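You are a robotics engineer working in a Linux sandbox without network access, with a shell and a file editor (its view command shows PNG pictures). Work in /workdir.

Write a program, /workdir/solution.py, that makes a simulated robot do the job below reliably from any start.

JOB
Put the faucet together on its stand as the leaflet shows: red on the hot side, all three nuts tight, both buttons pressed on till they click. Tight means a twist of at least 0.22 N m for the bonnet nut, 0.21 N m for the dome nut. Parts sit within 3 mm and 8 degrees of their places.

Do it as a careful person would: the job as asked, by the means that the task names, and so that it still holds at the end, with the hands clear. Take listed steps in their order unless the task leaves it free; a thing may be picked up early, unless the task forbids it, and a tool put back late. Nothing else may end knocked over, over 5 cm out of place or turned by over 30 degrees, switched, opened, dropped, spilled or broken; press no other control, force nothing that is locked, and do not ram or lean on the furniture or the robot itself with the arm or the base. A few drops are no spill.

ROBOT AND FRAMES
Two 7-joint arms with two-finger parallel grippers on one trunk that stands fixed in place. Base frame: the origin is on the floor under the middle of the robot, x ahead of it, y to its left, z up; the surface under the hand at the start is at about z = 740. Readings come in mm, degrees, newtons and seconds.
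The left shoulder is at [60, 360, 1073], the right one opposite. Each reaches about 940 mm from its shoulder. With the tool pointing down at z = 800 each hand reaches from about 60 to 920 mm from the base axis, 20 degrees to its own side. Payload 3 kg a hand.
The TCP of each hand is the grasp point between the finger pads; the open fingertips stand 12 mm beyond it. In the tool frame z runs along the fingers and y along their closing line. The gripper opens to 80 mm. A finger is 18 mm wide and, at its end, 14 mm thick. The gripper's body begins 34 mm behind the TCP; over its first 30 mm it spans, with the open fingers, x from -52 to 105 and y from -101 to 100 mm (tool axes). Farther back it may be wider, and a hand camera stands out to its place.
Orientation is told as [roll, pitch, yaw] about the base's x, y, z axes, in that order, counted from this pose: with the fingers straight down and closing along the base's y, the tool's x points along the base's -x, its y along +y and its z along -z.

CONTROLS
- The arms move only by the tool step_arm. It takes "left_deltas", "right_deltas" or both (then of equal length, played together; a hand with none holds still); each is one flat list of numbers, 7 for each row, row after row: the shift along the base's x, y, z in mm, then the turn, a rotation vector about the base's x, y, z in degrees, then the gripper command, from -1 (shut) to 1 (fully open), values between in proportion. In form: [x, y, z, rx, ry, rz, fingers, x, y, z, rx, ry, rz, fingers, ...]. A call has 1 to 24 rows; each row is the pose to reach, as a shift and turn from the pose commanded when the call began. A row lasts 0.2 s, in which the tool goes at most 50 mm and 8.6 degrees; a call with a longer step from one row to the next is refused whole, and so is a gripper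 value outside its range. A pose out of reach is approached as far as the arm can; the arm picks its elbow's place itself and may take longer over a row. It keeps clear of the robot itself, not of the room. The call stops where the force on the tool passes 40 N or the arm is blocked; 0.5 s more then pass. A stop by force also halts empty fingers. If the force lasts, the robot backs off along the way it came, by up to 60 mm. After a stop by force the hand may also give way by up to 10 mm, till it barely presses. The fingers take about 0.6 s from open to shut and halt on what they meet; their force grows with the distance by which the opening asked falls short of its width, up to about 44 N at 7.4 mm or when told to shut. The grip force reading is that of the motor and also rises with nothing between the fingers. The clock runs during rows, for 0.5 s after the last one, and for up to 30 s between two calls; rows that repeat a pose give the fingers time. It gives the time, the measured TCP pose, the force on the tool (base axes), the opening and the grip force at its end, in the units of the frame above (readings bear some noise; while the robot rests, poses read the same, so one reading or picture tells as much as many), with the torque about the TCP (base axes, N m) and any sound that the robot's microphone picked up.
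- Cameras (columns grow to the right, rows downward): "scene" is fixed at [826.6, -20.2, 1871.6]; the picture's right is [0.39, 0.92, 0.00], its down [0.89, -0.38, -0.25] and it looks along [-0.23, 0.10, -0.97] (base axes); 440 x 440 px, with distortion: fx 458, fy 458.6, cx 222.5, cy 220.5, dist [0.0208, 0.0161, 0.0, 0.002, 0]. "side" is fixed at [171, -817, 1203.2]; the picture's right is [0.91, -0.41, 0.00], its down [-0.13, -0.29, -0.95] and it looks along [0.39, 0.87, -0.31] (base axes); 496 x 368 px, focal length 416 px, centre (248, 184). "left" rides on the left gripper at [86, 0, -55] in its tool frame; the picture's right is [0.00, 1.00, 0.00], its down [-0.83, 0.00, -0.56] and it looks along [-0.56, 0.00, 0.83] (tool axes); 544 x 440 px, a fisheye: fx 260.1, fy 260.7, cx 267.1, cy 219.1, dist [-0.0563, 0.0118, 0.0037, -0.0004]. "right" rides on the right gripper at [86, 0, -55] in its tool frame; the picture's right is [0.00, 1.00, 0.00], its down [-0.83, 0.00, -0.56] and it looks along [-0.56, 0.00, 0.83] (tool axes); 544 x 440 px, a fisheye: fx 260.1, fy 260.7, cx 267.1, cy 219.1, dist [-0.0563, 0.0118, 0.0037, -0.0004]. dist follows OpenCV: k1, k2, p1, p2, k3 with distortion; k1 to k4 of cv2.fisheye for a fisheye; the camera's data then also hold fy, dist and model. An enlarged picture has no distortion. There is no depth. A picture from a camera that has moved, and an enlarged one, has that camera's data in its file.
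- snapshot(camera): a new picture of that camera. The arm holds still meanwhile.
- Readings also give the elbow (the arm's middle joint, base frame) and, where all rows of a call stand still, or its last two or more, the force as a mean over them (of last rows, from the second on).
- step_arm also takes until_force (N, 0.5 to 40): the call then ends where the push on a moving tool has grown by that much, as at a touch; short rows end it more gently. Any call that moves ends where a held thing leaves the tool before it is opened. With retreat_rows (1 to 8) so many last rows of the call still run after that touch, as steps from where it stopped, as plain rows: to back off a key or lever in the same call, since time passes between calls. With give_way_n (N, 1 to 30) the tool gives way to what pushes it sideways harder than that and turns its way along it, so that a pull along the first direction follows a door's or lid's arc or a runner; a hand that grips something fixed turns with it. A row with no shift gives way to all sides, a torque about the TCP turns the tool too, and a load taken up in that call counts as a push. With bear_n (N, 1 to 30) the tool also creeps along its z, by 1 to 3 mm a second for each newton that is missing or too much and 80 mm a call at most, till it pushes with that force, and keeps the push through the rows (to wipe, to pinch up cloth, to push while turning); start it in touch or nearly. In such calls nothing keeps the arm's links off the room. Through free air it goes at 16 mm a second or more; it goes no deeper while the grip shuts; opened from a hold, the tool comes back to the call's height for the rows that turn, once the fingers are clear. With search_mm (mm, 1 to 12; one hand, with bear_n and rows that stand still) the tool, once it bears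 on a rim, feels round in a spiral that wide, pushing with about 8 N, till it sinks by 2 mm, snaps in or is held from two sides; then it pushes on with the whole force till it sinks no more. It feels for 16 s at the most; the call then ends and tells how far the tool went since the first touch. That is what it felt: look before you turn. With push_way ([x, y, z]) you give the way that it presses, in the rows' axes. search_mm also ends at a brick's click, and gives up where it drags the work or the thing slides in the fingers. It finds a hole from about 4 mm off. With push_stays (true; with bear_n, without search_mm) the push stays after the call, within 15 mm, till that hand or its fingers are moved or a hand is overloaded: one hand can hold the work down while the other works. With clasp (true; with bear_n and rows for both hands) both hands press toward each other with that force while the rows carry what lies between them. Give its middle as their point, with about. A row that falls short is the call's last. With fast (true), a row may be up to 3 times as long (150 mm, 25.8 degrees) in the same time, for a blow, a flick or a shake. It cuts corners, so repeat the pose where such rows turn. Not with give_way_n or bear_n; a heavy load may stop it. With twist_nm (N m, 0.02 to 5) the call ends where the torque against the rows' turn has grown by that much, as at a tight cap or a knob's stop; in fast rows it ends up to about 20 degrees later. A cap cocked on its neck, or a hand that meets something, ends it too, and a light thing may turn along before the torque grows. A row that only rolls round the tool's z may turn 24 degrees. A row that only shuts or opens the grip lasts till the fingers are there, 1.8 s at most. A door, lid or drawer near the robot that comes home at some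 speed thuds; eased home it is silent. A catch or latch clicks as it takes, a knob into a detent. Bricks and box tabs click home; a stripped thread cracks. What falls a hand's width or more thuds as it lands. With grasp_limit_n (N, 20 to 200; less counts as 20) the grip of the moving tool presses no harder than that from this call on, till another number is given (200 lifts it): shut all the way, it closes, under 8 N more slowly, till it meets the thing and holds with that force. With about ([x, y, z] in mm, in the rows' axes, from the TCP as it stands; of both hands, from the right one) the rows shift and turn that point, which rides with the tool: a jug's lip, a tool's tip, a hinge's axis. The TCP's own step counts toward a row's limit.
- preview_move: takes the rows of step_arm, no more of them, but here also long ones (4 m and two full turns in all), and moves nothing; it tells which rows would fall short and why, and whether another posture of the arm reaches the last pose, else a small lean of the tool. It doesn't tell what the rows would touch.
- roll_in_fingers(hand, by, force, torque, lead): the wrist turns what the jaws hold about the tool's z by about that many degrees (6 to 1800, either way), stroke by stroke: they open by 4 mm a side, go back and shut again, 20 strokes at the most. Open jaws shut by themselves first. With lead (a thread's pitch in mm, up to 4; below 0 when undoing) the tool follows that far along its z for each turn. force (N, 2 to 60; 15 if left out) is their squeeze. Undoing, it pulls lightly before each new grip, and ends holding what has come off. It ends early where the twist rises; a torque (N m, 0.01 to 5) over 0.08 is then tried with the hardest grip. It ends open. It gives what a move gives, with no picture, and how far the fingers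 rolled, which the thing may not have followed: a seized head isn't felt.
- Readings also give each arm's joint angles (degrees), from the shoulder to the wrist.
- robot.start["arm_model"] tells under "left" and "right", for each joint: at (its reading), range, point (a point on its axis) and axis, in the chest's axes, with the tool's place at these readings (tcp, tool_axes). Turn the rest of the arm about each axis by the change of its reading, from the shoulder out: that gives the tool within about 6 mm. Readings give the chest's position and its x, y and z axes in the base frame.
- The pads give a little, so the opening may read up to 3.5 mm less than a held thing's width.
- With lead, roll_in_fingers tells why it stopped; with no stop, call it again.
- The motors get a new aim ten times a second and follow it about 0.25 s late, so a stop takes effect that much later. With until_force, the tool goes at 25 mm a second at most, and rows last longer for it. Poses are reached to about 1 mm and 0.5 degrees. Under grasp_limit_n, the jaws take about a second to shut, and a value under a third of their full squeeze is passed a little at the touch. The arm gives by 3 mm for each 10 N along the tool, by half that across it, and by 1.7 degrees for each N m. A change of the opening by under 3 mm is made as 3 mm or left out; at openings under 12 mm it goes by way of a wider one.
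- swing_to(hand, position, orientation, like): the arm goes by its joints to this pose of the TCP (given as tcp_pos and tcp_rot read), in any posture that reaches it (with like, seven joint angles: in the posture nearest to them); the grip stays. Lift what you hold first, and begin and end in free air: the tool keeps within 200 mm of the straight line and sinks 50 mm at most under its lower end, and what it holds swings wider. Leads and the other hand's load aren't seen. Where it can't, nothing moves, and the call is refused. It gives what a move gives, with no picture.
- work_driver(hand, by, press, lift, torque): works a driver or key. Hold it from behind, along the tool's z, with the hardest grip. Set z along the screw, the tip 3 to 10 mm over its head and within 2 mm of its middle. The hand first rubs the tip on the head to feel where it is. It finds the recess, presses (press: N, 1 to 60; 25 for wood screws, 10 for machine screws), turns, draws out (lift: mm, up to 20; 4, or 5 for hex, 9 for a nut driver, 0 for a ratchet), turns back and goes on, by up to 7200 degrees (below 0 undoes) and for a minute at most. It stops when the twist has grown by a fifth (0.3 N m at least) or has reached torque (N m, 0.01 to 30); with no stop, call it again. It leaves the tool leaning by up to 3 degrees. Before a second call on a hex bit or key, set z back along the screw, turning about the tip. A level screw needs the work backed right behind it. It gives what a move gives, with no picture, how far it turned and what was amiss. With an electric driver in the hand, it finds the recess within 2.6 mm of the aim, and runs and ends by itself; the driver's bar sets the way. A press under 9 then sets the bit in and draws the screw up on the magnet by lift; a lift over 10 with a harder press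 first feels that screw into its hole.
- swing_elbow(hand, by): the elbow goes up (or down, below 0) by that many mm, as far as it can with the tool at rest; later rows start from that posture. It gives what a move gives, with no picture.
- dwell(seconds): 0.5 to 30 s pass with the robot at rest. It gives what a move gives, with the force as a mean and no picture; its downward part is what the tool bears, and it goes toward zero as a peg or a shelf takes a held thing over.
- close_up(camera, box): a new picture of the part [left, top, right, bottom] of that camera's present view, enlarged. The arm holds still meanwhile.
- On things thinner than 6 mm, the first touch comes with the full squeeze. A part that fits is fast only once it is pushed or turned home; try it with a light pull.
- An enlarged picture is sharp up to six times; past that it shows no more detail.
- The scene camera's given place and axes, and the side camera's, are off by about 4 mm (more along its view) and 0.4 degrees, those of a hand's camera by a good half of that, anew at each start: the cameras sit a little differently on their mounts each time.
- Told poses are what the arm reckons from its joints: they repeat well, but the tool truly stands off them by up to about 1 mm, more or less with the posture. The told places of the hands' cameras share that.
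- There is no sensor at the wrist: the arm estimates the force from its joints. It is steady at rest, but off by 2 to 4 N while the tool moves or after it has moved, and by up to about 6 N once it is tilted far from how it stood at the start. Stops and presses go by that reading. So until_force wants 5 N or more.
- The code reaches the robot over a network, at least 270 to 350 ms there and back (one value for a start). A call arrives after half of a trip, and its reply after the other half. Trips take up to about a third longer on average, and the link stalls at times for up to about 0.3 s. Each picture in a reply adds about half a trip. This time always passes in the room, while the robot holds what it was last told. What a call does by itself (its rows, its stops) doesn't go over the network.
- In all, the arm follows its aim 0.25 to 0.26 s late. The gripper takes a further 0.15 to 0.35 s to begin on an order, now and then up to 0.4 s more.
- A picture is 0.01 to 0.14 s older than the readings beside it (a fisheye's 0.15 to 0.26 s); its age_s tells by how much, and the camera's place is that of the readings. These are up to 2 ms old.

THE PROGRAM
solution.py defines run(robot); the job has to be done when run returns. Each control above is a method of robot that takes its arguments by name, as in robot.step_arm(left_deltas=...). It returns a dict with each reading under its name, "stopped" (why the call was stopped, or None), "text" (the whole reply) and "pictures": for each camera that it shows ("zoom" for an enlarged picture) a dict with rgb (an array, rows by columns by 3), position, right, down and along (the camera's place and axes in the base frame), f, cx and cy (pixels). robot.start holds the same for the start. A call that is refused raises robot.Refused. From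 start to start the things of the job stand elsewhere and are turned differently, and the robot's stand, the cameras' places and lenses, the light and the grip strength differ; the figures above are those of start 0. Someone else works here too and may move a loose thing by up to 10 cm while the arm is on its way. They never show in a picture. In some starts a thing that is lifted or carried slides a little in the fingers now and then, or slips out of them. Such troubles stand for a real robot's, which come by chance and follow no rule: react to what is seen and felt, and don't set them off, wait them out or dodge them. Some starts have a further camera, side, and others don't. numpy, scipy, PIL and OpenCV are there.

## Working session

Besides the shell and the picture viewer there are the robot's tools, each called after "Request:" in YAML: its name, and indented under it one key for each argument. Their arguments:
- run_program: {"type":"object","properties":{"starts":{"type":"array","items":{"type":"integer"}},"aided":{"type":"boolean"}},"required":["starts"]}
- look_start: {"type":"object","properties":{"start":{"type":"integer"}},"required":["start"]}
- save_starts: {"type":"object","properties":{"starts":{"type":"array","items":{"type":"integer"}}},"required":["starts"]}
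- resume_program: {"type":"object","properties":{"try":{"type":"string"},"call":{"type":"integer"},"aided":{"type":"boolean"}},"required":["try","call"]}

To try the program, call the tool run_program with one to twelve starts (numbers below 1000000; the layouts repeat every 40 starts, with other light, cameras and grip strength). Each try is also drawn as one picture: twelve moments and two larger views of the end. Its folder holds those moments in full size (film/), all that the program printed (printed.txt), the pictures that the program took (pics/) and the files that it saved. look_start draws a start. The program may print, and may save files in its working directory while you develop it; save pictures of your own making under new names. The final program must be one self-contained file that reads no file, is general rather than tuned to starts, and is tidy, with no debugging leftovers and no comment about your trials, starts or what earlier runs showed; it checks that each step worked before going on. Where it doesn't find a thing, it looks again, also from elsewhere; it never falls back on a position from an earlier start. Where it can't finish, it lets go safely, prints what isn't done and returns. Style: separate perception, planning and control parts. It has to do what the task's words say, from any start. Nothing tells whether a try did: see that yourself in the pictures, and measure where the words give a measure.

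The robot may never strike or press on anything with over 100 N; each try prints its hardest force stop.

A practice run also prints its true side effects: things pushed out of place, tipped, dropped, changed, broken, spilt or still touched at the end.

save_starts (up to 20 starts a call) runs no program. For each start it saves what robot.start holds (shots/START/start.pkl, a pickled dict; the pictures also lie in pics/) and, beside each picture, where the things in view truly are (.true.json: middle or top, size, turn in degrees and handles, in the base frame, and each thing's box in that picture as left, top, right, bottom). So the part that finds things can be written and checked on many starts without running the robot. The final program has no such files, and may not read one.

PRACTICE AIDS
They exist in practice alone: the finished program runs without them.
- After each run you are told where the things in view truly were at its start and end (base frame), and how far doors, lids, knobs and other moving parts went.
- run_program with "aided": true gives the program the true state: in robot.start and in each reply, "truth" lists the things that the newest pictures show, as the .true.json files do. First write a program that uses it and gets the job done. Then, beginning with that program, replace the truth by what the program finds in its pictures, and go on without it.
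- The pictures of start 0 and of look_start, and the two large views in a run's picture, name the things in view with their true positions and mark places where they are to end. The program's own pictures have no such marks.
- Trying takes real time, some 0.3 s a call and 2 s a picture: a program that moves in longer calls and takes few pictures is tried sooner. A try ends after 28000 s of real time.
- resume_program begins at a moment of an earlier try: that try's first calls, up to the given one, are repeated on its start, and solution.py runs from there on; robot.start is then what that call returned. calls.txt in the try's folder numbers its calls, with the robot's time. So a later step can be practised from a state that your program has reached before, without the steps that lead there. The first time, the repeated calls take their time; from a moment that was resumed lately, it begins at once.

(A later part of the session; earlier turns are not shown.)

```bash
cd /workdir/dev; cat p6_job.py; cat harness.py xfull.py build.py
```

```text
# ============================================================================= job

MOST_TRIES = 12
HOME = 2.3                  # a part that is no farther than this from its place is home
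HOVER = 87.0                # the height over the deck at which a held part is checked
THREAD_PITCH = 1.5
TIGHT, TWIST_NOISE = 0.22, 0.07
SEARCH = [0 * X] + [turn(Z * angle) @ X * radius for radius in (1.2, 2.4) for angle in (0, 180, 90, 270)]


def is_tight(twists):
    """Whether a nut's twist has been above what it needs, beyond the readings' noise.

    Once the nut stands, the fingers ratchet over its flats: it is the peaks that count.
    """
    free = min(np.median(twists), 0.1)
    return any(np.mean(sorted(twists[-last:])[-peaks:]) - free > TIGHT + spare * TWIST_NOISE
               for last, peaks, spare in ((3, 2, 2.2), (12, 3, 1.3), (40, 8, 0.7)) if peaks < len(twists))


class Job:
    def __init__(self, robot):
        self.link = Link(robot)
        self.arms = [Arm(self.link, side) for side in ('left', 'right')]
        self.scene, self.surveys, self.clicks_before = Scene(), 0, 0
        self.planner = Planner(self.scene, {arm.side: arm.reach for arm in self.arms})

    def arm(self, side):
        return self.arms[side == 'right']

    def other(self, arm):
        return self.arms[arm is self.arms[0]]

    # ---- looking

    def sweep(self, arm):
        """Views from above of the arm's half of the table."""
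        self.other(arm).park()
        views = []
        ahead, aside = ((0, 0), (-50, 70), (20, -70))[self.surveys % 3]
        for x, y, lean in ((500, 430, 12), (740, 430, 0), (720, 140, 0), (500, 140, 12)):
            arm.travel(tool_pose((x + ahead, (y + aside) * arm.outward, 1060), lean=lean))
            views.append(arm.look(carry(arm.pose, (38, 0, 125)), 102))
        arm.camera.table_colour = np.median([view.rgb[::4, ::4] for view in views], axis=(0, 1, 2))
        return views

    def calibrate(self, arm, guess):
        """Learn where the stand is for this hand, and how its camera sits, from six views."""
        self.other(arm).park()
        views = []
        for x, y, z, yaw in ((-50, 0, 190, 0), (40, 0, 130, 0), (0, -20, 130, 90), (0, 50, 190, 90),
                             (-40, 0, 130, 175), (20, 20, 190, 175)):
            pose = tool_pose(guess.position + (x, y * arm.outward, z), -yaw * arm.outward)
            if arm.reach.cost(pose) < np.inf:
                arm.travel(pose)
                views.append(arm.look(guess.position, 125))
        slid = [slide_onto_edges(about_middle(guess, turn(Z * yaw)), views, grid(X, Y, 8, 1)) for yaw in range(-4, 5, 2)]
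        stand = fit(max(slid, key=lambda thing: thing.score), views, [5, 5, 0, 0, 0, 3], reach=6, camera=arm.camera)
        log('calibrated', arm.side, stand, len(views))
        if stand.score < 0.45:
            raise Trouble('the stand was not seen clearly')
        self.scene.stand[arm.side] = stand.pose

    def survey(self):
        views = [view for arm in self.arms for view in self.sweep(arm)]
        self.surveys += 1
        if len(self.scene.stand) < 2:
            guesses = Mosaic(views).candidates(STAND, 1)
            if not guesses:
                raise Trouble('the stand was not found')
            for arm in self.arms[::-1]:
                self.calibrate(arm, guesses[0])
        self.scene.take_stock('right', Mosaic(views))
        log('survey; missing', [shape.name for shape in self.scene.missing()], len(self.scene.furniture))

    def locate(self, arm, thing, views):
        """Refit a lying part to close views."""
        others = self.scene.around(arm.side, thing)
        found = relocate(thing, views, others, self.scene.upset)
        (found.score > 0.45 and confirms(views[-1], found, others) > 0.3 and found.shape is thing.shape and not found.shape.tumbled_from) or log('  located', found, confirms(views[-1], found, others), error(found), show=(views[-1], [found], others))
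        if found.score < 0.3 or confirms(views[-1], found, others) < 0.12:
            self.scene.loose.remove(thing)
            raise Trouble(f'the {thing.shape.name} is not where it was')
        thing.shape, thing.pose = found.shape, found.pose

    def measure_load(self, arm):
        """Refit the part in the fingers."""
        held = arm.held
        if not arm.holds():
            raise Trouble(f'the {held.shape.name} has slipped out')
        view = arm.look(carry(arm.pose, Z * 15), 45) if held.shape is SPOUT else arm.look(held.middle, held.shape.span)
        others = self.scene.around(arm.side, held)
        found = refit_held(held, arm.pose, view, others)
        if held.shape.part is ROD:
            view = arm.look(found.position, 25)
            found = find_tip(found, arm.pose, view, others)
        log('  in hand', found, 'shift', (inverse(arm.pose) @ found.pose - arm.load.pose)[:3, 3], 'turn', np.linalg.norm(rotvec_of((inverse(held.pose) @ found.pose)[:3, :3])), error(found), show=(view, [found], others))
        arm.load = Thing(held.shape, inverse(arm.pose) @ found.pose, found.score)

    # ---- taking and setting down

    def close_on(self, arm, thing, grasp):
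        """Grip a thing, which the fingers centre and align between them."""
        arm.grip(thing, grasp.width)
        load = inverse(arm.pose) @ thing.pose
        if thing.shape.part.round:
            load = frame(rotation=turn_between(load[:3, 2], load[:3, 2] * (X + Z))) @ load
        load[1, 3] -= load[1, 3] if thing.shape.part.round else carry(load, grasp.pose[:3, 3])[1]
        arm.load = Thing(thing.shape, load)
        log('  gripped', arm.opening, arm.reading('gripper_force'))
        self.measure_load(arm)

    def pick(self, errand):
        """Take a part from where it lies; gives the arm that holds it."""
        arm, thing, grasp = self.arm(errand.side), errand.thing, errand.grasp
        planned, tool = replace(thing), thing.pose @ grasp.pose
        log('pick', thing, arm.side, 'yaw %.0f lean %.0f cost' % (heading(-tool[:3, 0]), 180 - tilt_of(tool)), errand.cost)

        def sight(views):
            views = [*views, arm.look(thing.middle, thing.shape.span)]
            self.locate(arm, thing, views)
            now = shifted(tool, thing.position - planned.position) if thing.shape.round else thing.pose @ grasp.pose
            if thing.shape is not planned.shape or not alike(now, tool, 5, 10):
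                raise Trouble(f'the {thing.shape.name} has moved')
            return views, now

        self.other(arm).park()
        arm.set_opening(grasp.opening)
        arm.travel(at_height(tool, travel_height(tool)))
        self.scene.review(arm.side, arm.look(thing.middle, 130))
        if thing not in self.scene.loose:
            raise Trouble(f'the {thing.shape.name} is not where it was')
        views, aim = sight([])
        drop = max(thing.skin[:, 2].max() - lowest_point(aim, grasp.opening), 0) + 6
        arm.move(shifted(aim, Z * (drop + 15)), shifted(aim, Z * drop))
        views, aim = sight(views)
        arm.move(shifted(aim, Z * drop))
        self.planner.failures.append(aim)       # till the grip has worked
        if arm.feel(-Z * drop, 12, 4) and arm.pose[2, 3] > aim[2, 3] + 2.5:
            raise Trouble(f'the fingers met something beside the {thing.shape.name}')
        if not thing.shape.leans:
            sight(views)
        self.scene.loose.remove(thing)
        self.close_on(arm, thing, grasp)
        self.planner.failures.pop()
        way_out = self.planner.way_out(arm.side, thing)
        if way_out.any():
            arm.move(shifted(arm.aim, Z * 2), shifted(arm.aim, Z * 2 + way_out), step=8)
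        arm.move(shifted(arm.aim, Z * 30), step=15)
        if thing.shape is ROD:      # its tip shows only once it is out of the holder
            arm.rise()
            self.measure_load(arm)
        return arm

    def set_down(self, arm):
        """Put the held part on a free spot of the table."""
        self.measure_load(arm)
        width = arm.opening + 2
        cost, pose = self.planner.resting_place(arm.side, arm.held, Grasp(inverse(arm.load.pose), width))
        if cost == np.inf:
            raise Trouble(f'there is no room for the {arm.load.shape.name}')
        log('set down at', pose[:3, 3])
        arm.travel(shifted(pose, Z * 60) @ inverse(arm.load.pose))
        self.measure_load(arm)
        tool = pose @ inverse(arm.load.pose)
        arm.move(shifted(tool, Z * 8), step=20)
        arm.drive(shifted(tool, -Z * 3), 6)
        self.scene.loose += at_rest(Thing(arm.load.shape, pose))
        arm.open(width + 10)
        arm.move(shifted(arm.aim, Z * 60), step=20)

    def hand_over(self, giver):
        """Pass the spout, held by its tube, to the other hand, which takes it by the hub; gives that arm."""
        taker, grasp = self.other(giver), plain_grasps(SPOUT)[0]
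        self.measure_load(giver)
        cost, pose = self.planner.meeting(giver.side, Grasp(inverse(giver.load.pose), giver.opening))
        if cost == np.inf:
            raise Trouble('the hands can not meet')
        giver.travel(pose @ inverse(giver.load.pose))
        self.measure_load(giver)
        spout, views = giver.held, []
        taker.set_opening(grasp.opening)
        for distance in (90, 35):
            taker.travel(spout.pose @ grasp.pose @ frame(-Z * distance))
            views.append(taker.look(carry(spout.pose, (-20, 0, 30)), 70))
            spout = fit(spout, views, [2, 2, 2, 2, 2, 2], [giver.hand], 4)
            log('  offered', spout, (inverse(giver.held.pose) @ spout.pose)[:3, 3], show=(views[-1], [spout], [giver.hand]))
        if spout.score < 0.3:
            raise Trouble('the spout was not seen in the other hand')
        tool = spout.pose @ grasp.pose
        taker.move(tool @ frame(-Z * 30), tool, step=10)
        taker.grip(spout, grasp.width)
        giver.open(giver.opening + 14)
        giver.move(giver.aim @ frame(-Z * 70), step=20)
        self.close_on(taker, spout, grasp)
        giver.park()
        return taker

    def make_room(self):
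        """Shift the parts that the growing faucet would keep the hands from."""
        things = self.planner.shut_in()
        log('shut in', *things)
        for _ in range(8):
            errand = self.planner.shifting([thing for thing in things if thing in self.scene.loose])
            if errand is None:
                return
            self.set_down(self.pick(errand))

    def fetch(self, step):
        """Take a step's part so that it can be put in its place; gives the arm that holds it."""
        for _ in range(6):
            if not self.scene.lying(step.shape):
                self.survey()
            errand = self.planner.fetching(step)
            if errand:
                arm = self.pick(errand)
                return self.hand_over(arm) if step.shape is SPOUT else arm
            errand = self.planner.shifting(self.scene.lying(step.shape))
            if errand is None:
                break
            self.set_down(self.pick(errand))
        raise Trouble(f'no hand can take the {step.shape.name}')

    # ---- putting on

    def height(self, arm):
        """Of the held part's foot over the deck."""
        return arm.held.position[2] - self.scene.stand[arm.side][2, 3]

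    def tool_for(self, arm, goal, height):
        """The tool's pose that holds the part over its goal, with its foot at a height over the deck."""
        return at_height(goal, self.scene.stand[arm.side][2, 3] + height) @ inverse(arm.load.pose)

    def align(self, arm, goal, height):
        tool = self.tool_for(arm, goal, height)
        for _ in range(5):
            arm.move(shifted(tool, Z * 4), step=12)
            arm.move(tool, step=4)
            if apart(arm.held.pose, goal) < 0.35:
                break
        log('  aligned', _, (arm.pose - tool)[:3, 3], rotvec_of((inverse(goal) @ arm.held.pose)[:3, :3]))

    def sink(self, arm, goal, height, force):
        """Push the held part down to a height, as far as a force takes it; tells the height that it got to."""
        return height + arm.drive(self.tool_for(arm, goal, height), force)

    def hover(self, arm, step):
        """Carry the held part over its place and check it there; gives its goal."""
        cost, goal = self.planner.goal(arm.side, step, Grasp(inverse(arm.load.pose), arm.opening))
        if cost == np.inf:
            raise Trouble(f'the {step.shape.name} is held so that it can not be put on')
        tool = self.tool_for(arm, goal, HOVER)
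        if apart(arm.aim, tool) < 10:
            arm.move(at_height(arm.aim, tool[2, 3]), tool, step=15)
        else:
            arm.travel(tool)
        self.measure_load(arm)
        return goal

    def put_on(self, arm, step):
        """Lower the held part into its place, feeling round for the way in, and let go of it there."""
        for offset in SEARCH:
            goal = shifted(self.hover(arm, step), offset)
            self.align(arm, goal, step.entry + 1.5)
            depth = max(step.caught - 3, step.release)
            height = self.sink(arm, goal, depth, LIGHT_PUSH)
            if step.caught < height < step.entry - 4:
                height = self.sink(arm, goal, depth, 2 * LIGHT_PUSH)
            log('  sank to', height, offset)
            if height < step.caught:
                break
        else:
            raise Trouble(f'{step.title} does not go in')
        height = self.sink(arm, goal, step.release, step.force)
        log('  released at', height, 'clicks', self.link.clicks)
        self.scene.built.append(step.part)
        arm.open(arm.opening + 9)
        arm.rise()
        return height

    def press(self, step, height, force):
        """Press with the fingertips on a part whose foot is below a height; tells how far it is from home."""
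        cost, *plan = self.planner.pressing(step)
        if cost == np.inf:
            raise Trouble(f'there is no room to press {step.title}')
        arm, tool = self.arm(plan[0]), plan[1]
        self.other(arm).park()
        arm.set_opening(step.straddle)
        arm.travel(shifted(tool, Z * 75))
        arm.move(shifted(tool, Z * (height - step.place[2] + 8)), step=15)
        proud = arm.drive(shifted(tool, -Z * 4), force) - 4
        arm.rise()
        log('  pressed', step.title, arm.side, proud, 'clicks', self.link.clicks, check(self, step))
        return proud

    def screw(self, step, proud):
        """Turn a nut down from so far above its place, a quarter turn at a time, till it is tight."""
        cost, *plan = self.planner.screwing(step)
        if cost == np.inf:
            raise Trouble(f'there is no room to turn {step.title}')
        arm, home = self.arm(plan[0]), plan[1]
        width, twists, thread = GRIPS[step.shape][1], [], proud * 360 / THREAD_PITCH

        def at(turned, angle):
            left = max(thread - turned - angle, 0) * THREAD_PITCH / 360
            return shifted(home, Z * left) @ frame(rotation=turn(Z * (angle - 45)))

        self.other(arm).park()
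        arm.set_opening(width + 9)
        arm.travel(shifted(at(0, 45), Z * 50))
        if arm.feel(-Z * 50, 12, 4):
            raise Trouble(f'the fingers met something beside {step.title}')
        for turned in range(0, int(thread) + 630, 90):
            arm.follow([at(turned, angle) for angle in ((67.5, 45) if turned else ()) + (22.5, 0)], fast=True)
            arm.settle()
            arm.grip(step.part, width)
            stride = 7.5 if turned > thread - 330 else 90
            for angle in np.arange(stride, 91, stride):
                arm.follow([at(turned, angle - back) for back in np.arange(stride - 7.5, -1, -7.5)])
                twists.append(arm.twist())
                tight = len(twists) > 4 and is_tight(twists[:-2])       # two more steps for good measure
                if tight:
                    break
            arm.open(width + 9)
            if tight:
                log('  tight', turned + angle, 'of', thread, np.array(twists[-12:]), np.median(twists), np.std(twists[:-4]))
                arm.move(at(turned, 45))
                arm.rise()
                return
        log('  twists', np.array(twists))
        raise Trouble(f'{step.title} does not get tight')

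    # ---- the whole job

    def carry_out(self, step):
        """Do a step, or what is left of it, and check it."""
        height = step.entry
        if len(self.scene.built) == STEPS.index(step):
            if step.shape in (CARTRIDGES['red'], SPOUT):
                self.make_room()
            self.clicks_before = self.link.clicks
            height = self.put_on(self.fetch(step), step)
        unclicked = step.clicks and self.link.clicks == self.clicks_before
        proud = self.press(step, height, FIRM_PUSH if step.shape is GASKET or unclicked else LIGHT_PUSH)
        if step.screwed and -HOME < proud < step.caught - step.place[2] + 1:
            self.screw(step, proud)
            proud = self.press(step, height, LIGHT_PUSH)
        for _ in range(3):
            if proud > HOME / 2:
                proud = self.press(step, height, FIRM_PUSH)
        if abs(proud) > HOME:
            self.scene.built.pop()
            if proud > 0:
                self.scene.loose.append(Thing(step.shape, shifted(self.scene.stand['right'] @ step.part.pose, Z * proud)))
            raise Trouble(f'{step.title} is not home')
        if step.clicks and self.link.clicks == self.clicks_before:
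            raise Trouble(f'{step.title} has not clicked')

    def free_hands(self):
        """Set down what the hands hold and take them up into free air."""
        for arm in self.arms:
            if arm.load is not None and not arm.holds():
                arm.load = None
            if arm.load is None and arm.opening < 75:
                arm.open(arm.opening + 5)
            arm.rise()
        for arm in self.arms:
            if arm.wound:
                arm.move(shifted(arm.aim, Z * max(0, PARK_Z - arm.aim[2, 3])))
                arm.unwind()
            if arm.load is not None:
                self.set_down(arm)

    def attempt(self, action, *arguments):
        """Try an action till it works, freeing the hands and looking for lost parts after each trouble."""
        for tries in range(MOST_TRIES):
            try:
                if tries:
                    self.free_hands()
                    if self.scene.stand and self.scene.missing():
                        self.survey()
                return action(*arguments)
            except Trouble as trouble:
                print(f'Trouble: {trouble}.')
                log('TROUBLE', check(self, None))
        raise Trouble(f'{MOST_TRIES} tries were not enough')

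    def assemble(self):
        """Tells which steps are left undone."""
        done = 0
        try:
            self.attempt(self.survey)
            for step in STEPS:
                self.attempt(self.carry_out, step)
                done += 1
                save(self, 'step%d' % done)
        except Trouble as trouble:
            print(f'Giving up: {trouble}.')
        return STEPS[done:]

    def withdraw(self):
        self.free_hands()
        for arm in self.arms:
            arm.park()


def run(robot):
    job = Job(robot)
    undone = job.assemble()
    try:
        job.attempt(job.withdraw)
    except Trouble:
        print('The hands are not clear.')
    print('Not done: ' + ', '.join(step.title for step in undone) if undone else 'The faucet is put together.')

# ---- dev harness
import pickle, io, base64, zlib, time
from PIL import Image
np.set_printoptions(precision=2, suppress=True, linewidth=200)
def nm(sh): return sh.name + ('' if sh.tumbled_from is None else '/up' if sh.round else '/side')
SHAPES = {nm(s): s for s in [STAND, HOLDER, RACK, LEAFLET, *LOOSE_PARTS, *ON_ITS_SIDE.values(), *UPSIDE_DOWN.values()]}
class Counted:
    def __init__(s, robot, n=0): s.r, s.n, s.start, s.Refused, s.last = robot, n, robot.start, robot.Refused, robot.start
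    def __getattr__(s, k):
        def f(**a):
            s.n += 1; r = getattr(s.r, k)(**a); s.last = r
            try: note(s.n, k, a, r)
            except Exception as e: print('note failed', repr(e))
            return r
        return f
def note(n, k, a, r):
    with open('replies.txt', 'a') as fh:
        h = 'left' if 'left_deltas' in a or 'left' in (a.get('camera'), a.get('hand')) else 'right'; d = a.get(h + '_deltas', [])
        opts = {x: round(float(y), 1) if isinstance(y, float) else y for x, y in a.items() if 'deltas' not in x and x != 'camera'}
        if k == 'close_up': fh.write('%d close_up %s\n   truth %s\n' % (n, h[0], [(t['name'], t['centre'], t['tilt']) for t in r.get('truth', []) if np.linalg.norm(np.subtract(t['centre'], r['pictures']['zoom']['position'])) < 200]))
        else: fh.write('%d %s %s rows%d %s %s -> %s %s F%s o%s j%s %s\n' % (n, k, h[0], len(d) // 7, np.round(d[-7:], 1).tolist(), opts, r.get(h + '_tcp_pos'), r.get(h + '_tcp_rot'), r.get(h + '_force'), r.get(h + '_opening'), np.round(r.get(h + '_joint angles', [])).astype(int).tolist(), extra(r)))
    if 'heard' in r.get('text', ''): print('   [%d]' % n, extra(r)[:80])
def extra(r):
    return ' | '.join(l[:260] for l in r['text'].split('\n') if not l.startswith(('clock', 'left_', 'right_', 'chest', 'left joints', 'right joints')))
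ROBOT = None; SHOWN = [0]
def fmt(a):
    if isinstance(a, Thing): return '%s@%s y%.1f t%.1f s%.2f' % (nm(a.shape), a.position.round(1), heading(a.pose[:, 0]), tilt_of(a.pose), a.score)
    if isinstance(a, (float, np.floating)): return '%.2f' % a
    return str(a)
def log(*a, show=None):
    print('[%d]' % ROBOT.n, *map(fmt, a))
    if show:
        view, things = show[:2]; im = view.rgb.astype(np.uint8).copy()
        for t in things:
            for u in Trace(view, t, show[2] if len(show) > 2 else ()).pixels: cv2.circle(im, tuple((u * 16).astype(int).tolist()), 12, (255, 0, 255), -1, cv2.LINE_AA, 4)
        Image.fromarray(im).save('v%03d.jpg' % ROBOT.n, quality=88)
class P(pickle.Pickler):
    def persistent_id(s, o):
        if isinstance(o, Shape): return nm(o)
        if isinstance(o, Link): return 'link'
        if isinstance(o, type) and o.__module__ == Link.__module__: return 'class ' + o.__name__
class U(pickle.Unpickler):
    def persistent_load(s, k): return s.link if k == 'link' else globals()[k[6:]] if k.startswith('class ') else SHAPES[k]
def save(job, name, **more):
    with open('ck_%s_%d.pkl' % (name, ROBOT.n), 'wb') as f: P(f).dump((ROBOT.n, {k: v for k, v in job.__dict__.items() if k != 'views'}, more))
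    print('[%d] checkpoint %s' % (ROBOT.n, name))
def begin(robot):
    global ROBOT
    ROBOT = Counted(robot)
    if not CHECKPOINT: return Job(ROBOT), {}
    u = U(io.BytesIO(base64.b64decode(CHECKPOINT))); u.link = Link(ROBOT); n, d, more = u.load()
    ROBOT.n = n; job = Job.__new__(Job); job.__dict__.update(d)
    job.planner = Planner(job.scene, {a.side: a.reach for a in job.arms})
    for a in job.arms: a.__dict__.setdefault('commanded', a.aim); a.__dict__.setdefault('width', 0)
    job.__dict__.setdefault('surveys', 1); job.scene.__dict__.setdefault('upset', False)
    return job, more
def state(arm, tag=''):
    r = ROBOT.last
    print('[%d]' % ROBOT.n, tag, 'F', arm.reading('force'), 'T', arm.reading('wrist_torque'), 'o', arm.opening, extra(r).replace("the force on the tool changed by as much as was asked; the commanded pose now lies on the row's line, as far along as the tool got", 'F'))
def side(job, name=None, half=70, up=35):
    p = SIDE; c = job.scene.stand['right'][:3, 3] + Z * up; q = carry(inverse(pose_of_picture(p)), c); u = np.array([p['cx'], p['cy']]) + p['f'] * q[:2] / q[2]; h = p['f'] * half / q[2]
    r = ROBOT.close_up(camera='side', box=[int(x) for x in (*(u - h), *(u + h))]); Image.fromarray(r['pictures']['zoom']['rgb']).save('s%03d.jpg' % ROBOT.n, quality=88)
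    print('[%d] side' % ROBOT.n, [(t['name'], t['centre'], t['yaw'], t['tilt'], t['foot_top_z']) for t in r.get('truth', []) if (name is None or name in t['name']) and np.hypot(t['centre'][0] - c[0], t['centre'][1] - c[1]) < 70])
SIDE = dict(position=np.array([171, -817, 1203.2]), right=np.array([0.91, -0.41, 0.00]), down=np.array([-0.13, -0.29, -0.95]), along=np.array([0.39, 0.87, -0.31]), f=416, cx=248, cy=184)
def rel(job, arm, t=''):
    r = inverse(job.scene.stand[arm.side]) @ (arm.held.pose if arm.load else arm.pose)
    state(arm, '%s h %s y%.1f' % (t, r[:3, 3], heading(r[:, 0])))
def go(job, arm, d, r=(0, 0, 0), **kw):
    arm.link.call('step_arm', **{arm.side + '_deltas': [float(v) for k in (.33, .66, 1, 1, 1) for v in (*(k * np.array(d)), *(k * np.array(r)), arm.fingers)]}, **kw); rel(job, arm, str(d))
    arm.aim = arm.commanded = frame(arm.commanded[:3, 3] + d, turn(np.array(r, float)) @ arm.commanded[:3, :3])
    if ROBOT.last['stopped']: arm.aim = arm.commanded = arm.pose

def fetch(job, step):
    arm = job.fetch(step); goal = job.hover(arm, step); job.align(arm, goal, step.entry + 1.5); return arm, goal
def leave(job, arm, step):
    arm.open(GRIPS[step.shape][1] + 7); side(job, step.shape.name.split()[-1]); arm.move(shifted(arm.aim, Z * 70)); job.scene.built.append(step.part)
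def near(arm, name, r=12):
    return [(t['centre'][2], t['yaw']) for t in ROBOT.last.get('truth', []) if name in t['name'] and np.hypot(*(t['centre'] - arm.pose[:3, 3])[:2]) < r]
TRUE = {'gasket': 'deck gasket', 'spout': 'faucet spout', 'handle': 'faucet handle', 'red button': 'red index button', 'blue button': 'blue index button'}
def error(th):
    c = [t for t in ROBOT.last.get('truth', []) if t['name'] == TRUE.get(th.shape.name, th.shape.name)]
    if not c: return ''
    lo, hi = th.shape.skin.min(0), th.shape.skin.max(0); m = carry(th.pose, (lo + hi) / 2); t = min(c, key=lambda t: np.linalg.norm(m - t['centre'])); d = m - t['centre']
    return '%s %s tilt %s' % ('ERR' if np.linalg.norm(d) > 3 and th.shape is not SPOUT else 'err', d.round(1), t['tilt'])
def check(job, step):
    if not job.scene.stand: return ''
    if step is None: return extra(ROBOT.last)[:300]
    return error(Thing(step.shape, job.scene.stand['right'] @ step.part.pose))
def resume(job):
    done = len(job.scene.built)
    try:
        for step in STEPS[done:]:
            job.attempt(job.carry_out, step); done += 1; save(job, 'step%d' % done)
    except Trouble as trouble: print('Giving up', trouble)
    job.attempt(job.withdraw); print('done', done)
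def run(robot):
    job, m = begin(robot)
    try:
        if CHECKPOINT: return resume(job)
        undone = job.assemble()
        try: job.attempt(job.withdraw)
        except Trouble: pass
        print(' ' * 4000); print('UNDONE', [s.title for s in undone][:2], 'clock', job.link.readings['clock'])
    except Exception as e:
        import traceback; print(traceback.format_exc()); print(' ' * 4000); print('CRASH', repr(e)[:200])
import glob,sys,base64
d='/workdir/dev/'
src=''.join(open(f).read().rstrip()+'\n\n\n' for f in sorted(glob.glob(d+'p[0-9]_*.py')))
ck=''
if len(sys.argv)>2:
    f=glob.glob('/workdir/runs/%s_*/ck_%s_*.pkl'%(sys.argv[2],sys.argv[3]))[0]; print(f)
    ck=base64.b64encode(open(f,'rb').read()).decode()
open('/workdir/solution.py','w').write(src+open(d+'harness.py').read()+'CHECKPOINT=%r\n'%ck+open(d+sys.argv[1]).read())
```

```bash
cd /workdir/dev; cat t34.py; cat off.py; cat rv.py; cat t16.py; cat summ.sh; cat smoke.py
```

```text
from off import *
import time,t16
for part in FEET:
  for shape in looks_of(part):
    if shape is part: continue
    for place,yaw in (((520,-200),20),((560,230),200),((780,-250),95)):
        S,P=mkscene(0); S.loose=[t for t in S.loose if t.shape is not ROD][:0]+[laid(shape,place,yaw)]; out=[]; t0=time.time()
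        step=next(s for s in STEPS if s.shape is part); S.built=[s.part for s in STEPS[:STEPS.index(step)]]
        for _ in range(5):
            e=P.fetching(step)
            if e:
                out.append('fetch '+t16.desc(e)[len(part.name):]); break
            e=P.shifting(S.lying(part))
            if e is None: out.append('STUCK'); break
            c,pose=P.resting_place(e.side,e.thing,e.grasp); tool=pose@e.grasp.pose
            S.loose=at_rest(Thing(e.thing.shape,pose)); out.append('%s -> y%.0f l%.0f t%.0f z%.1f %s'%(t16.desc(e)[len(part.name):],heading(-tool[:3,0]),180-tilt_of(tool),tilt_of(pose),Thing(part,pose).skin[:,2].min()-740,[nm(t.shape)[len(part.name):] for t in S.loose]))
        print(nm(shape),place,'%.0fs'%(time.time()-t0),'; '.join(out),flush=True)
        if 'blue' in part.name: break
from viz import *
import lib,pickle,glob,data
np.set_printoptions(precision=2,suppress=True,linewidth=200)
def nm(sh): return sh.name + ('' if sh.tumbled_from is None else '/up' if sh.round else '/side')
SHAPES = {nm(s): s for s in [STAND, HOLDER, RACK, LEAFLET, *LOOSE_PARTS, *ON_ITS_SIDE.values(), *UPSIDE_DOWN.values()]}
class U(pickle.Unpickler):
    def persistent_load(s,k): return None if k=='link' else getattr(lib,k[6:]) if k.startswith('class ') else SHAPES[k]
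def ck(run,name):
    n,d,more=U(open(glob.glob('/workdir/runs/%s*/ck_%s_*.pkl'%(run,name))[0],'rb')).load()
    job=Job.__new__(Job); job.__dict__.update(d); job.planner=Planner(job.scene,{a.side:a.reach for a in job.arms}); return job,more
lib.log=lambda *a,**k: print(*a)
def mkscene(s):
    st,fu,lo=pickle.load(open('/workdir/dev/scenes.pkl','rb'))[s]; S=Scene(); S.stand={'left':st,'right':st}; S.furniture=[Thing(SHAPES[n],p) for n,p in fu]; S.loose=[Thing(SHAPES[n],p) for n,p in lo]
    return S,Planner(S,{a.side:a.reach for a in ck('031','cartridges')[0].arms})
def plot(S,mark=(),size=640,more=()):
    im=np.full((size,size,3),255,np.uint8); k=size/1000
    pts=[(t.skin,(255,0,0) if t in mark else (0,0,255) if t in more else None) for t in [*S.things('right'),*more]]
    for sk,c in pts:
        for p in sk[np.argsort(sk[:,2])]:
            g=int(np.clip(200-(p[2]-740)*1.6,0,200)); cv2.circle(im,(int((500-p[1])*k),int((1200-p[0])*k)),1,c or (g,g,g),-1)
    return im
from off import *
import json,re
def pic(run,n):
    calls=[int(l.split()[0]) for l in open('/workdir/runs/%s/replies.txt'%run,errors='ignore') if ' close_up ' in l]
    f=sorted(glob.glob('/workdir/runs/%s/pics/*_zoom.json'%run),key=lambda x:int(x.split('/')[-1].split('_')[0]))[calls.index(n)]
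    j={k:np.array(v) if isinstance(v,list) else v for k,v in json.load(open(f)).items()}; j['rgb']=np.array(Image.open(f.replace('.json','.png')).convert('RGB')); return j
def state(run,n,side):
    last=None
    for l in open('/workdir/runs/%s/replies.txt'%run,errors='ignore'):
        m=re.match(r'(\d+) (?:step_arm|swing_to) (.) .*-> (\[.*?\]) (\[.*?\]) F.*? o([\d.]+) ',l)
        if m and int(m[1])<=n and m[2]==side[0]: last=m
    return frame(eval(last[3]),Rotation.from_euler('xyz',eval(last[4]),degrees=True).as_matrix()@TOOL_DOWN),float(last[5])
def view(job,run,n,side):
    pose,o=state(run,n,side); return View(pic(run,n),job.arm(side).camera,Thing(gripper(o),pose))
from off import *
import time,sys
def desc(e):
    tool=e.thing.pose@e.grasp.pose
    return '%s %s c%.1f y%.0f l%.0f'%(e.thing.shape.name,e.side[0],e.cost,heading(-tool[:3,0]),180-tilt_of(tool))
def sim(s):
    S,P=mkscene(s); out=[]; t0=time.time()
    def shift(e,tag='shift'):
        c,pose=P.resting_place(e.side,e.thing,e.grasp); out.append('%s(%s ->%s)'%(tag,desc(e),pose[:2,3].round())); S.loose.remove(e.thing); S.loose+=at_rest(Thing(e.thing.shape,pose))
    for step in STEPS:
        ok=False
        if step.shape in (CARTRIDGES['red'],SPOUT):
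            th=P.shut_in()
            for _ in range(8):
                e=P.shifting([t for t in th if t in S.loose])
                if e is None: break
                shift(e,'pre%d'%STEPS.index(step))
        for _ in range(6):
            e=P.fetching(step)
            if e: ok=True; break
            e=P.shifting([x for x in S.loose if x.shape is step.shape])
            if e is None: break
            shift(e)
        if not ok:
            out.append('FAIL '+step.title); S.loose.remove(next(x for x in S.loose if x.shape is step.shape))
        else:
            S.loose.remove(e.thing)
            if e.cost>9: out.append('hard(%s)'%desc(e))
        S.built.append(step.part)
        if P.pressing(step)[0]>8 or step.screwed and P.screwing(step)[0]>9: out.append('nopress(%s)'%step.title)
    return '%d %s %.0fs %s'%(s,S.stand['left'][:2,3].round(),time.time()-t0,'; '.join(out))
if __name__=='__main__':
    from multiprocessing import Pool
    for r in Pool(2).imap(sim,list(map(int,sys.argv[1:]))): print(r,flush=True)
#!/bin/bash
for d in /workdir/runs/$1_*; do echo "== $d"; grep -a "Trouble:\|Giving\|tight\|set down\|sank.*\[.*[12]\.[24]\|UNDONE\|heard\|off \|survey\|Error\|in hand.*ERR" $d/printed.txt | grep -av "heard: snap" | cut -c1-${2:-130} | uniq | head -${3:-25}; done
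import runpy,pickle,glob,os,numpy as np
os.chdir('/tmp'); os.system('rm -f replies.txt'); g=runpy.run_path('/workdir/solution.py')
st=pickle.load(open(glob.glob('/workdir/shots/*/start.pkl')[0],'rb'))
class R:
    start=st; Refused=KeyError
    def close_up(s,**a): return dict(text='x',pictures={'zoom':st['pictures']['left']},truth=[dict(name='a',centre=[1,2,3],tilt=0)])
    def step_arm(s,**a): return dict(st,text='x',stopped=None)
    swing_to=step_arm
c=g['Counted'](R()); c.close_up(camera='left',box=[1,2,3,4]); c.step_arm(left_deltas=[0.]*7,until_force=5.,fast=True); c.swing_to(hand='left',like=[1.,2.]); print(open('replies.txt').read())
```

```bash
cd /workdir/dev; export OMP_NUM_THREADS=1; time python t34.py 2>&1 | cut -c1-220 | head -70
```

```text
valve seat/side (520, -200) 1s  r c16.6 y110 l28 -> y150 l48 t14 z2.6 ['']; fetch  l c3.8 y-90 l0
valve seat/side (560, 230) 1s  l c17.4 y-70 l28 -> y-150 l48 t14 z2.6 ['']; fetch  l c3.7 y-90 l0
valve seat/side (780, -250) 1s  r c18.9 y5 l28 -> y150 l48 t166 z2.6 ['']; fetch  l c3.7 y-90 l0
bonnet nut/side (520, -200) 2s  r c11.7 y110 l32 -> y150 l53 t5 z3.3 ['']; fetch  l c2.5 y-90 l0
bonnet nut/side (560, 230) 2s  l c12.4 y-70 l32 -> y-150 l53 t5 z3.3 ['']; fetch  l c2.5 y-90 l0
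bonnet nut/side (780, -250) 2s  r c42.1 y5 l0 -> y90 l0 t90 z0.0 ['/side'];  l c13.1 y-90 l32 -> y180 l53 t5 z3.3 ['']; fetch  l c2.5 y-90 l0
bonnet nut/up (520, -200) 3s  r c50.1 y95 l28 -> y150 l57 t95 z2.2 ['/side'];  r c12.5 y150 l32 -> y180 l53 t5 z3.3 ['']; fetch  l c2.4 y-90 l0
bonnet nut/up (560, 230) 5s  l c50.1 y-85 l28 -> y180 l57 t95 z2.2 ['/side'];  r c41.9 y-0 l0 -> y90 l0 t90 z0.0 ['/side'];  l c13.2 y-90 l32 -> y180 l53 t5 z3.3 ['']; fetch  l c2.5 y-90 l0
bonnet nut/up (780, -250) 3s  r c50.2 y50 l28 -> y-180 l57 t95 z2.2 ['/side'];  r c16.1 y180 l24 -> y150 l52 t14 z1.9 ['']; fetch  l c2.5 y-90 l0
dome nut/side (520, -200) 2s  r c10.8 y110 l32 -> y150 l53 t5 z2.3 ['']; fetch  l c2.0 y-90 l0
dome nut/side (560, 230) 2s  l c11.4 y-70 l32 -> y-150 l53 t5 z2.3 ['']; fetch  l c2.0 y-90 l0
dome nut/side (780, -250) 4s  r c42.1 y5 l0 -> y90 l0 t90 z0.0 ['/side'];  r c41.5 y90 l0 -> y90 l0 t90 z0.0 ['/side'];  l c12.2 y-90 l32 -> y-150 l53 t5 z2.3 ['']; fetch  l c2.0 y-90 l0
dome nut/up (520, -200) 7s  r c51.3 y95 l28 -> y150 l52 t100 z0.0 ['/side'];  r c44.4 y150 l24 -> y120 l24 t90 z0.0 ['/side'];  r c43.3 y120 l16 -> y90 l16 t90 z0.0 ['/side'];  r c11.7 y90 l32 -> y180 l53 t5 z2.3 ['']; f
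dome nut/up (560, 230) 8s  l c51.3 y-85 l28 -> y-150 l52 t100 z0.0 ['/side'];  r c41.9 y30 l0 -> y60 l0 t90 z0.0 ['/side'];  r c41.6 y60 l0 -> y90 l0 t90 z0.0 ['/side'];  l c17.8 y-90 l24 -> y-150 l52 t14 z1.6 ['']; fetc
dome nut/up (780, -250) 6s  r c51.3 y50 l28 -> y150 l52 t100 z0.0 ['/side'];  r c42.6 y150 l0 -> y90 l0 t90 z0.0 ['/side'];  r c11.6 y90 l32 -> y150 l53 t5 z2.3 ['']; fetch  l c2.0 y-90 l0
trim sleeve/side (520, -200) 2s  r c5.5 y110 l36 -> y180 l54 t0 z0.0 ['']; fetch  l c1.8 y-90 l0
trim sleeve/side (560, 230) 2s  l c5.8 y-70 l36 -> y180 l54 t0 z0.0 ['']; fetch  l c1.8 y-90 l0
trim sleeve/side (780, -250) 2s  r c21.2 y-175 l16 -> y180 l60 t14 z4.3 ['']; fetch  l c1.8 y-90 l0
trim sleeve/up (520, -200) 4s  r c45.0 y95 l32 -> y180 l58 t90 z0.0 ['/side'];  r c17.3 y180 l16 -> y180 l60 t14 z4.3 ['']; fetch  l c1.9 y-90 l0
trim sleeve/up (560, 230) 4s  l c45.0 y-85 l32 -> y180 l58 t90 z0.0 ['/side'];  r c17.3 y180 l16 -> y180 l60 t14 z4.3 ['']; fetch  l c1.9 y-90 l0
trim sleeve/up (780, -250) 4s  r c45.1 y65 l32 -> y180 l58 t90 z0.0 ['/side'];  r c17.3 y180 l16 -> y180 l60 t14 z4.3 ['']; fetch  l c1.9 y-90 l0
handle/side (520, -200) 2s  r c8.4 y110 l32 -> y150 l53 t5 z0.0 ['']; fetch  l c1.8 y-90 l0
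handle/side (560, 230) 2s  l c9.0 y-70 l32 -> y-150 l53 t5 z0.0 ['']; fetch  l c1.8 y-90 l0
handle/side (780, -250) 2s  r c13.2 y5 l28 -> y150 l52 t170 z0.0 ['']; fetch  l c1.8 y-105 l0
lift rod/side (520, -200) 1s fetch  r c6.5 y-70 l37
lift rod/side (560, 230) 1s fetch  l c7.2 y110 l37
lift rod/side (780, -250) 1s  r c43.7 y5 l15 -> y150 l12 t90 z0.0 ['/side']; fetch  r c6.0 y150 l37
red cartridge/side (520, -200) 1s  r c4.2 y110 l24 -> y180 l66 t0 z0.0 ['']; fetch  l c1.7 y-90 l0
red cartridge/side (560, 230) 2s  l c5.0 y-70 l24 -> y180 l66 t0 z0.0 ['']; fetch  l c1.7 y-90 l0
red cartridge/side (780, -250) 2s  r c42.1 y5 l0 -> y90 l0 t90 z0.0 ['/side'];  l c5.7 y-90 l24 -> y180 l66 t0 z0.0 ['']; fetch  l c1.8 y-90 l0
blue cartridge/side (520, -200) 1s  r c4.2 y110 l24 -> y180 l66 t0 z0.0 ['']; fetch  r c1.8 y90 l0
red button/side (520, -200) 2s  r c15.9 y110 l28 -> y150 l48 t14 z1.8 ['']; fetch  l c2.5 y-90 l0
red button/side (560, 230) 2s  l c16.7 y-70 l28 -> y-150 l48 t14 z1.8 ['']; fetch  l c2.5 y-90 l0
red button/side (780, -250) 5s  r c42.1 y5 l0 -> y90 l0 t90 z0.0 ['/side'];  r c41.6 y90 l0 -> y90 l0 t90 z0.0 ['/side'];  l c17.2 y-90 l28 -> y-150 l48 t14 z1.8 ['']; fetch  l c2.5 y-90 l0
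red button/up (520, -200) 7s  r c52.8 y95 l28 -> y150 l52 t100 z1.5 ['/side'];  r c44.1 y150 l24 -> y120 l24 t90 z0.0 ['/side'];  r c43.3 y120 l16 -> y90 l16 t90 z0.0 ['/side'];  r c17.1 y90 l28 -> y150 l48 t14 z1.8 ['']
red button/up (560, 230) 6s  l c52.8 y-85 l28 -> y-150 l52 t100 z1.5 ['/side'];  r c41.8 y30 l0 -> y90 l0 t90 z0.0 ['/side'];  l c17.2 y-90 l28 -> y-150 l48 t14 z1.8 ['']; fetch  l c2.5 y-90 l0
red button/up (780, -250) 5s  r c52.9 y50 l28 -> y150 l52 t100 z1.6 ['/side'];  r c41.9 y150 l0 -> y90 l0 t90 z0.0 ['/side'];  r c17.0 y90 l28 -> y150 l48 t14 z1.8 ['']; fetch  l c2.4 y-90 l0
blue button/side (520, -200) 2s  r c15.9 y110 l28 -> y150 l48 t14 z1.8 ['']; fetch  r c2.5 y90 l0
blue button/up (520, -200) 7s  r c52.8 y95 l28 -> y150 l52 t100 z1.5 ['/side'];  r c44.1 y150 l24 -> y120 l24 t90 z0.0 ['/side'];  r c43.3 y120 l16 -> y90 l16 t90 z0.0 ['/side'];  r c17.1 y90 l28 -> y150 l48 t14 z1.8 [''
real	2m1.541s
user	2m0.085s
sys	0m0.619s
```

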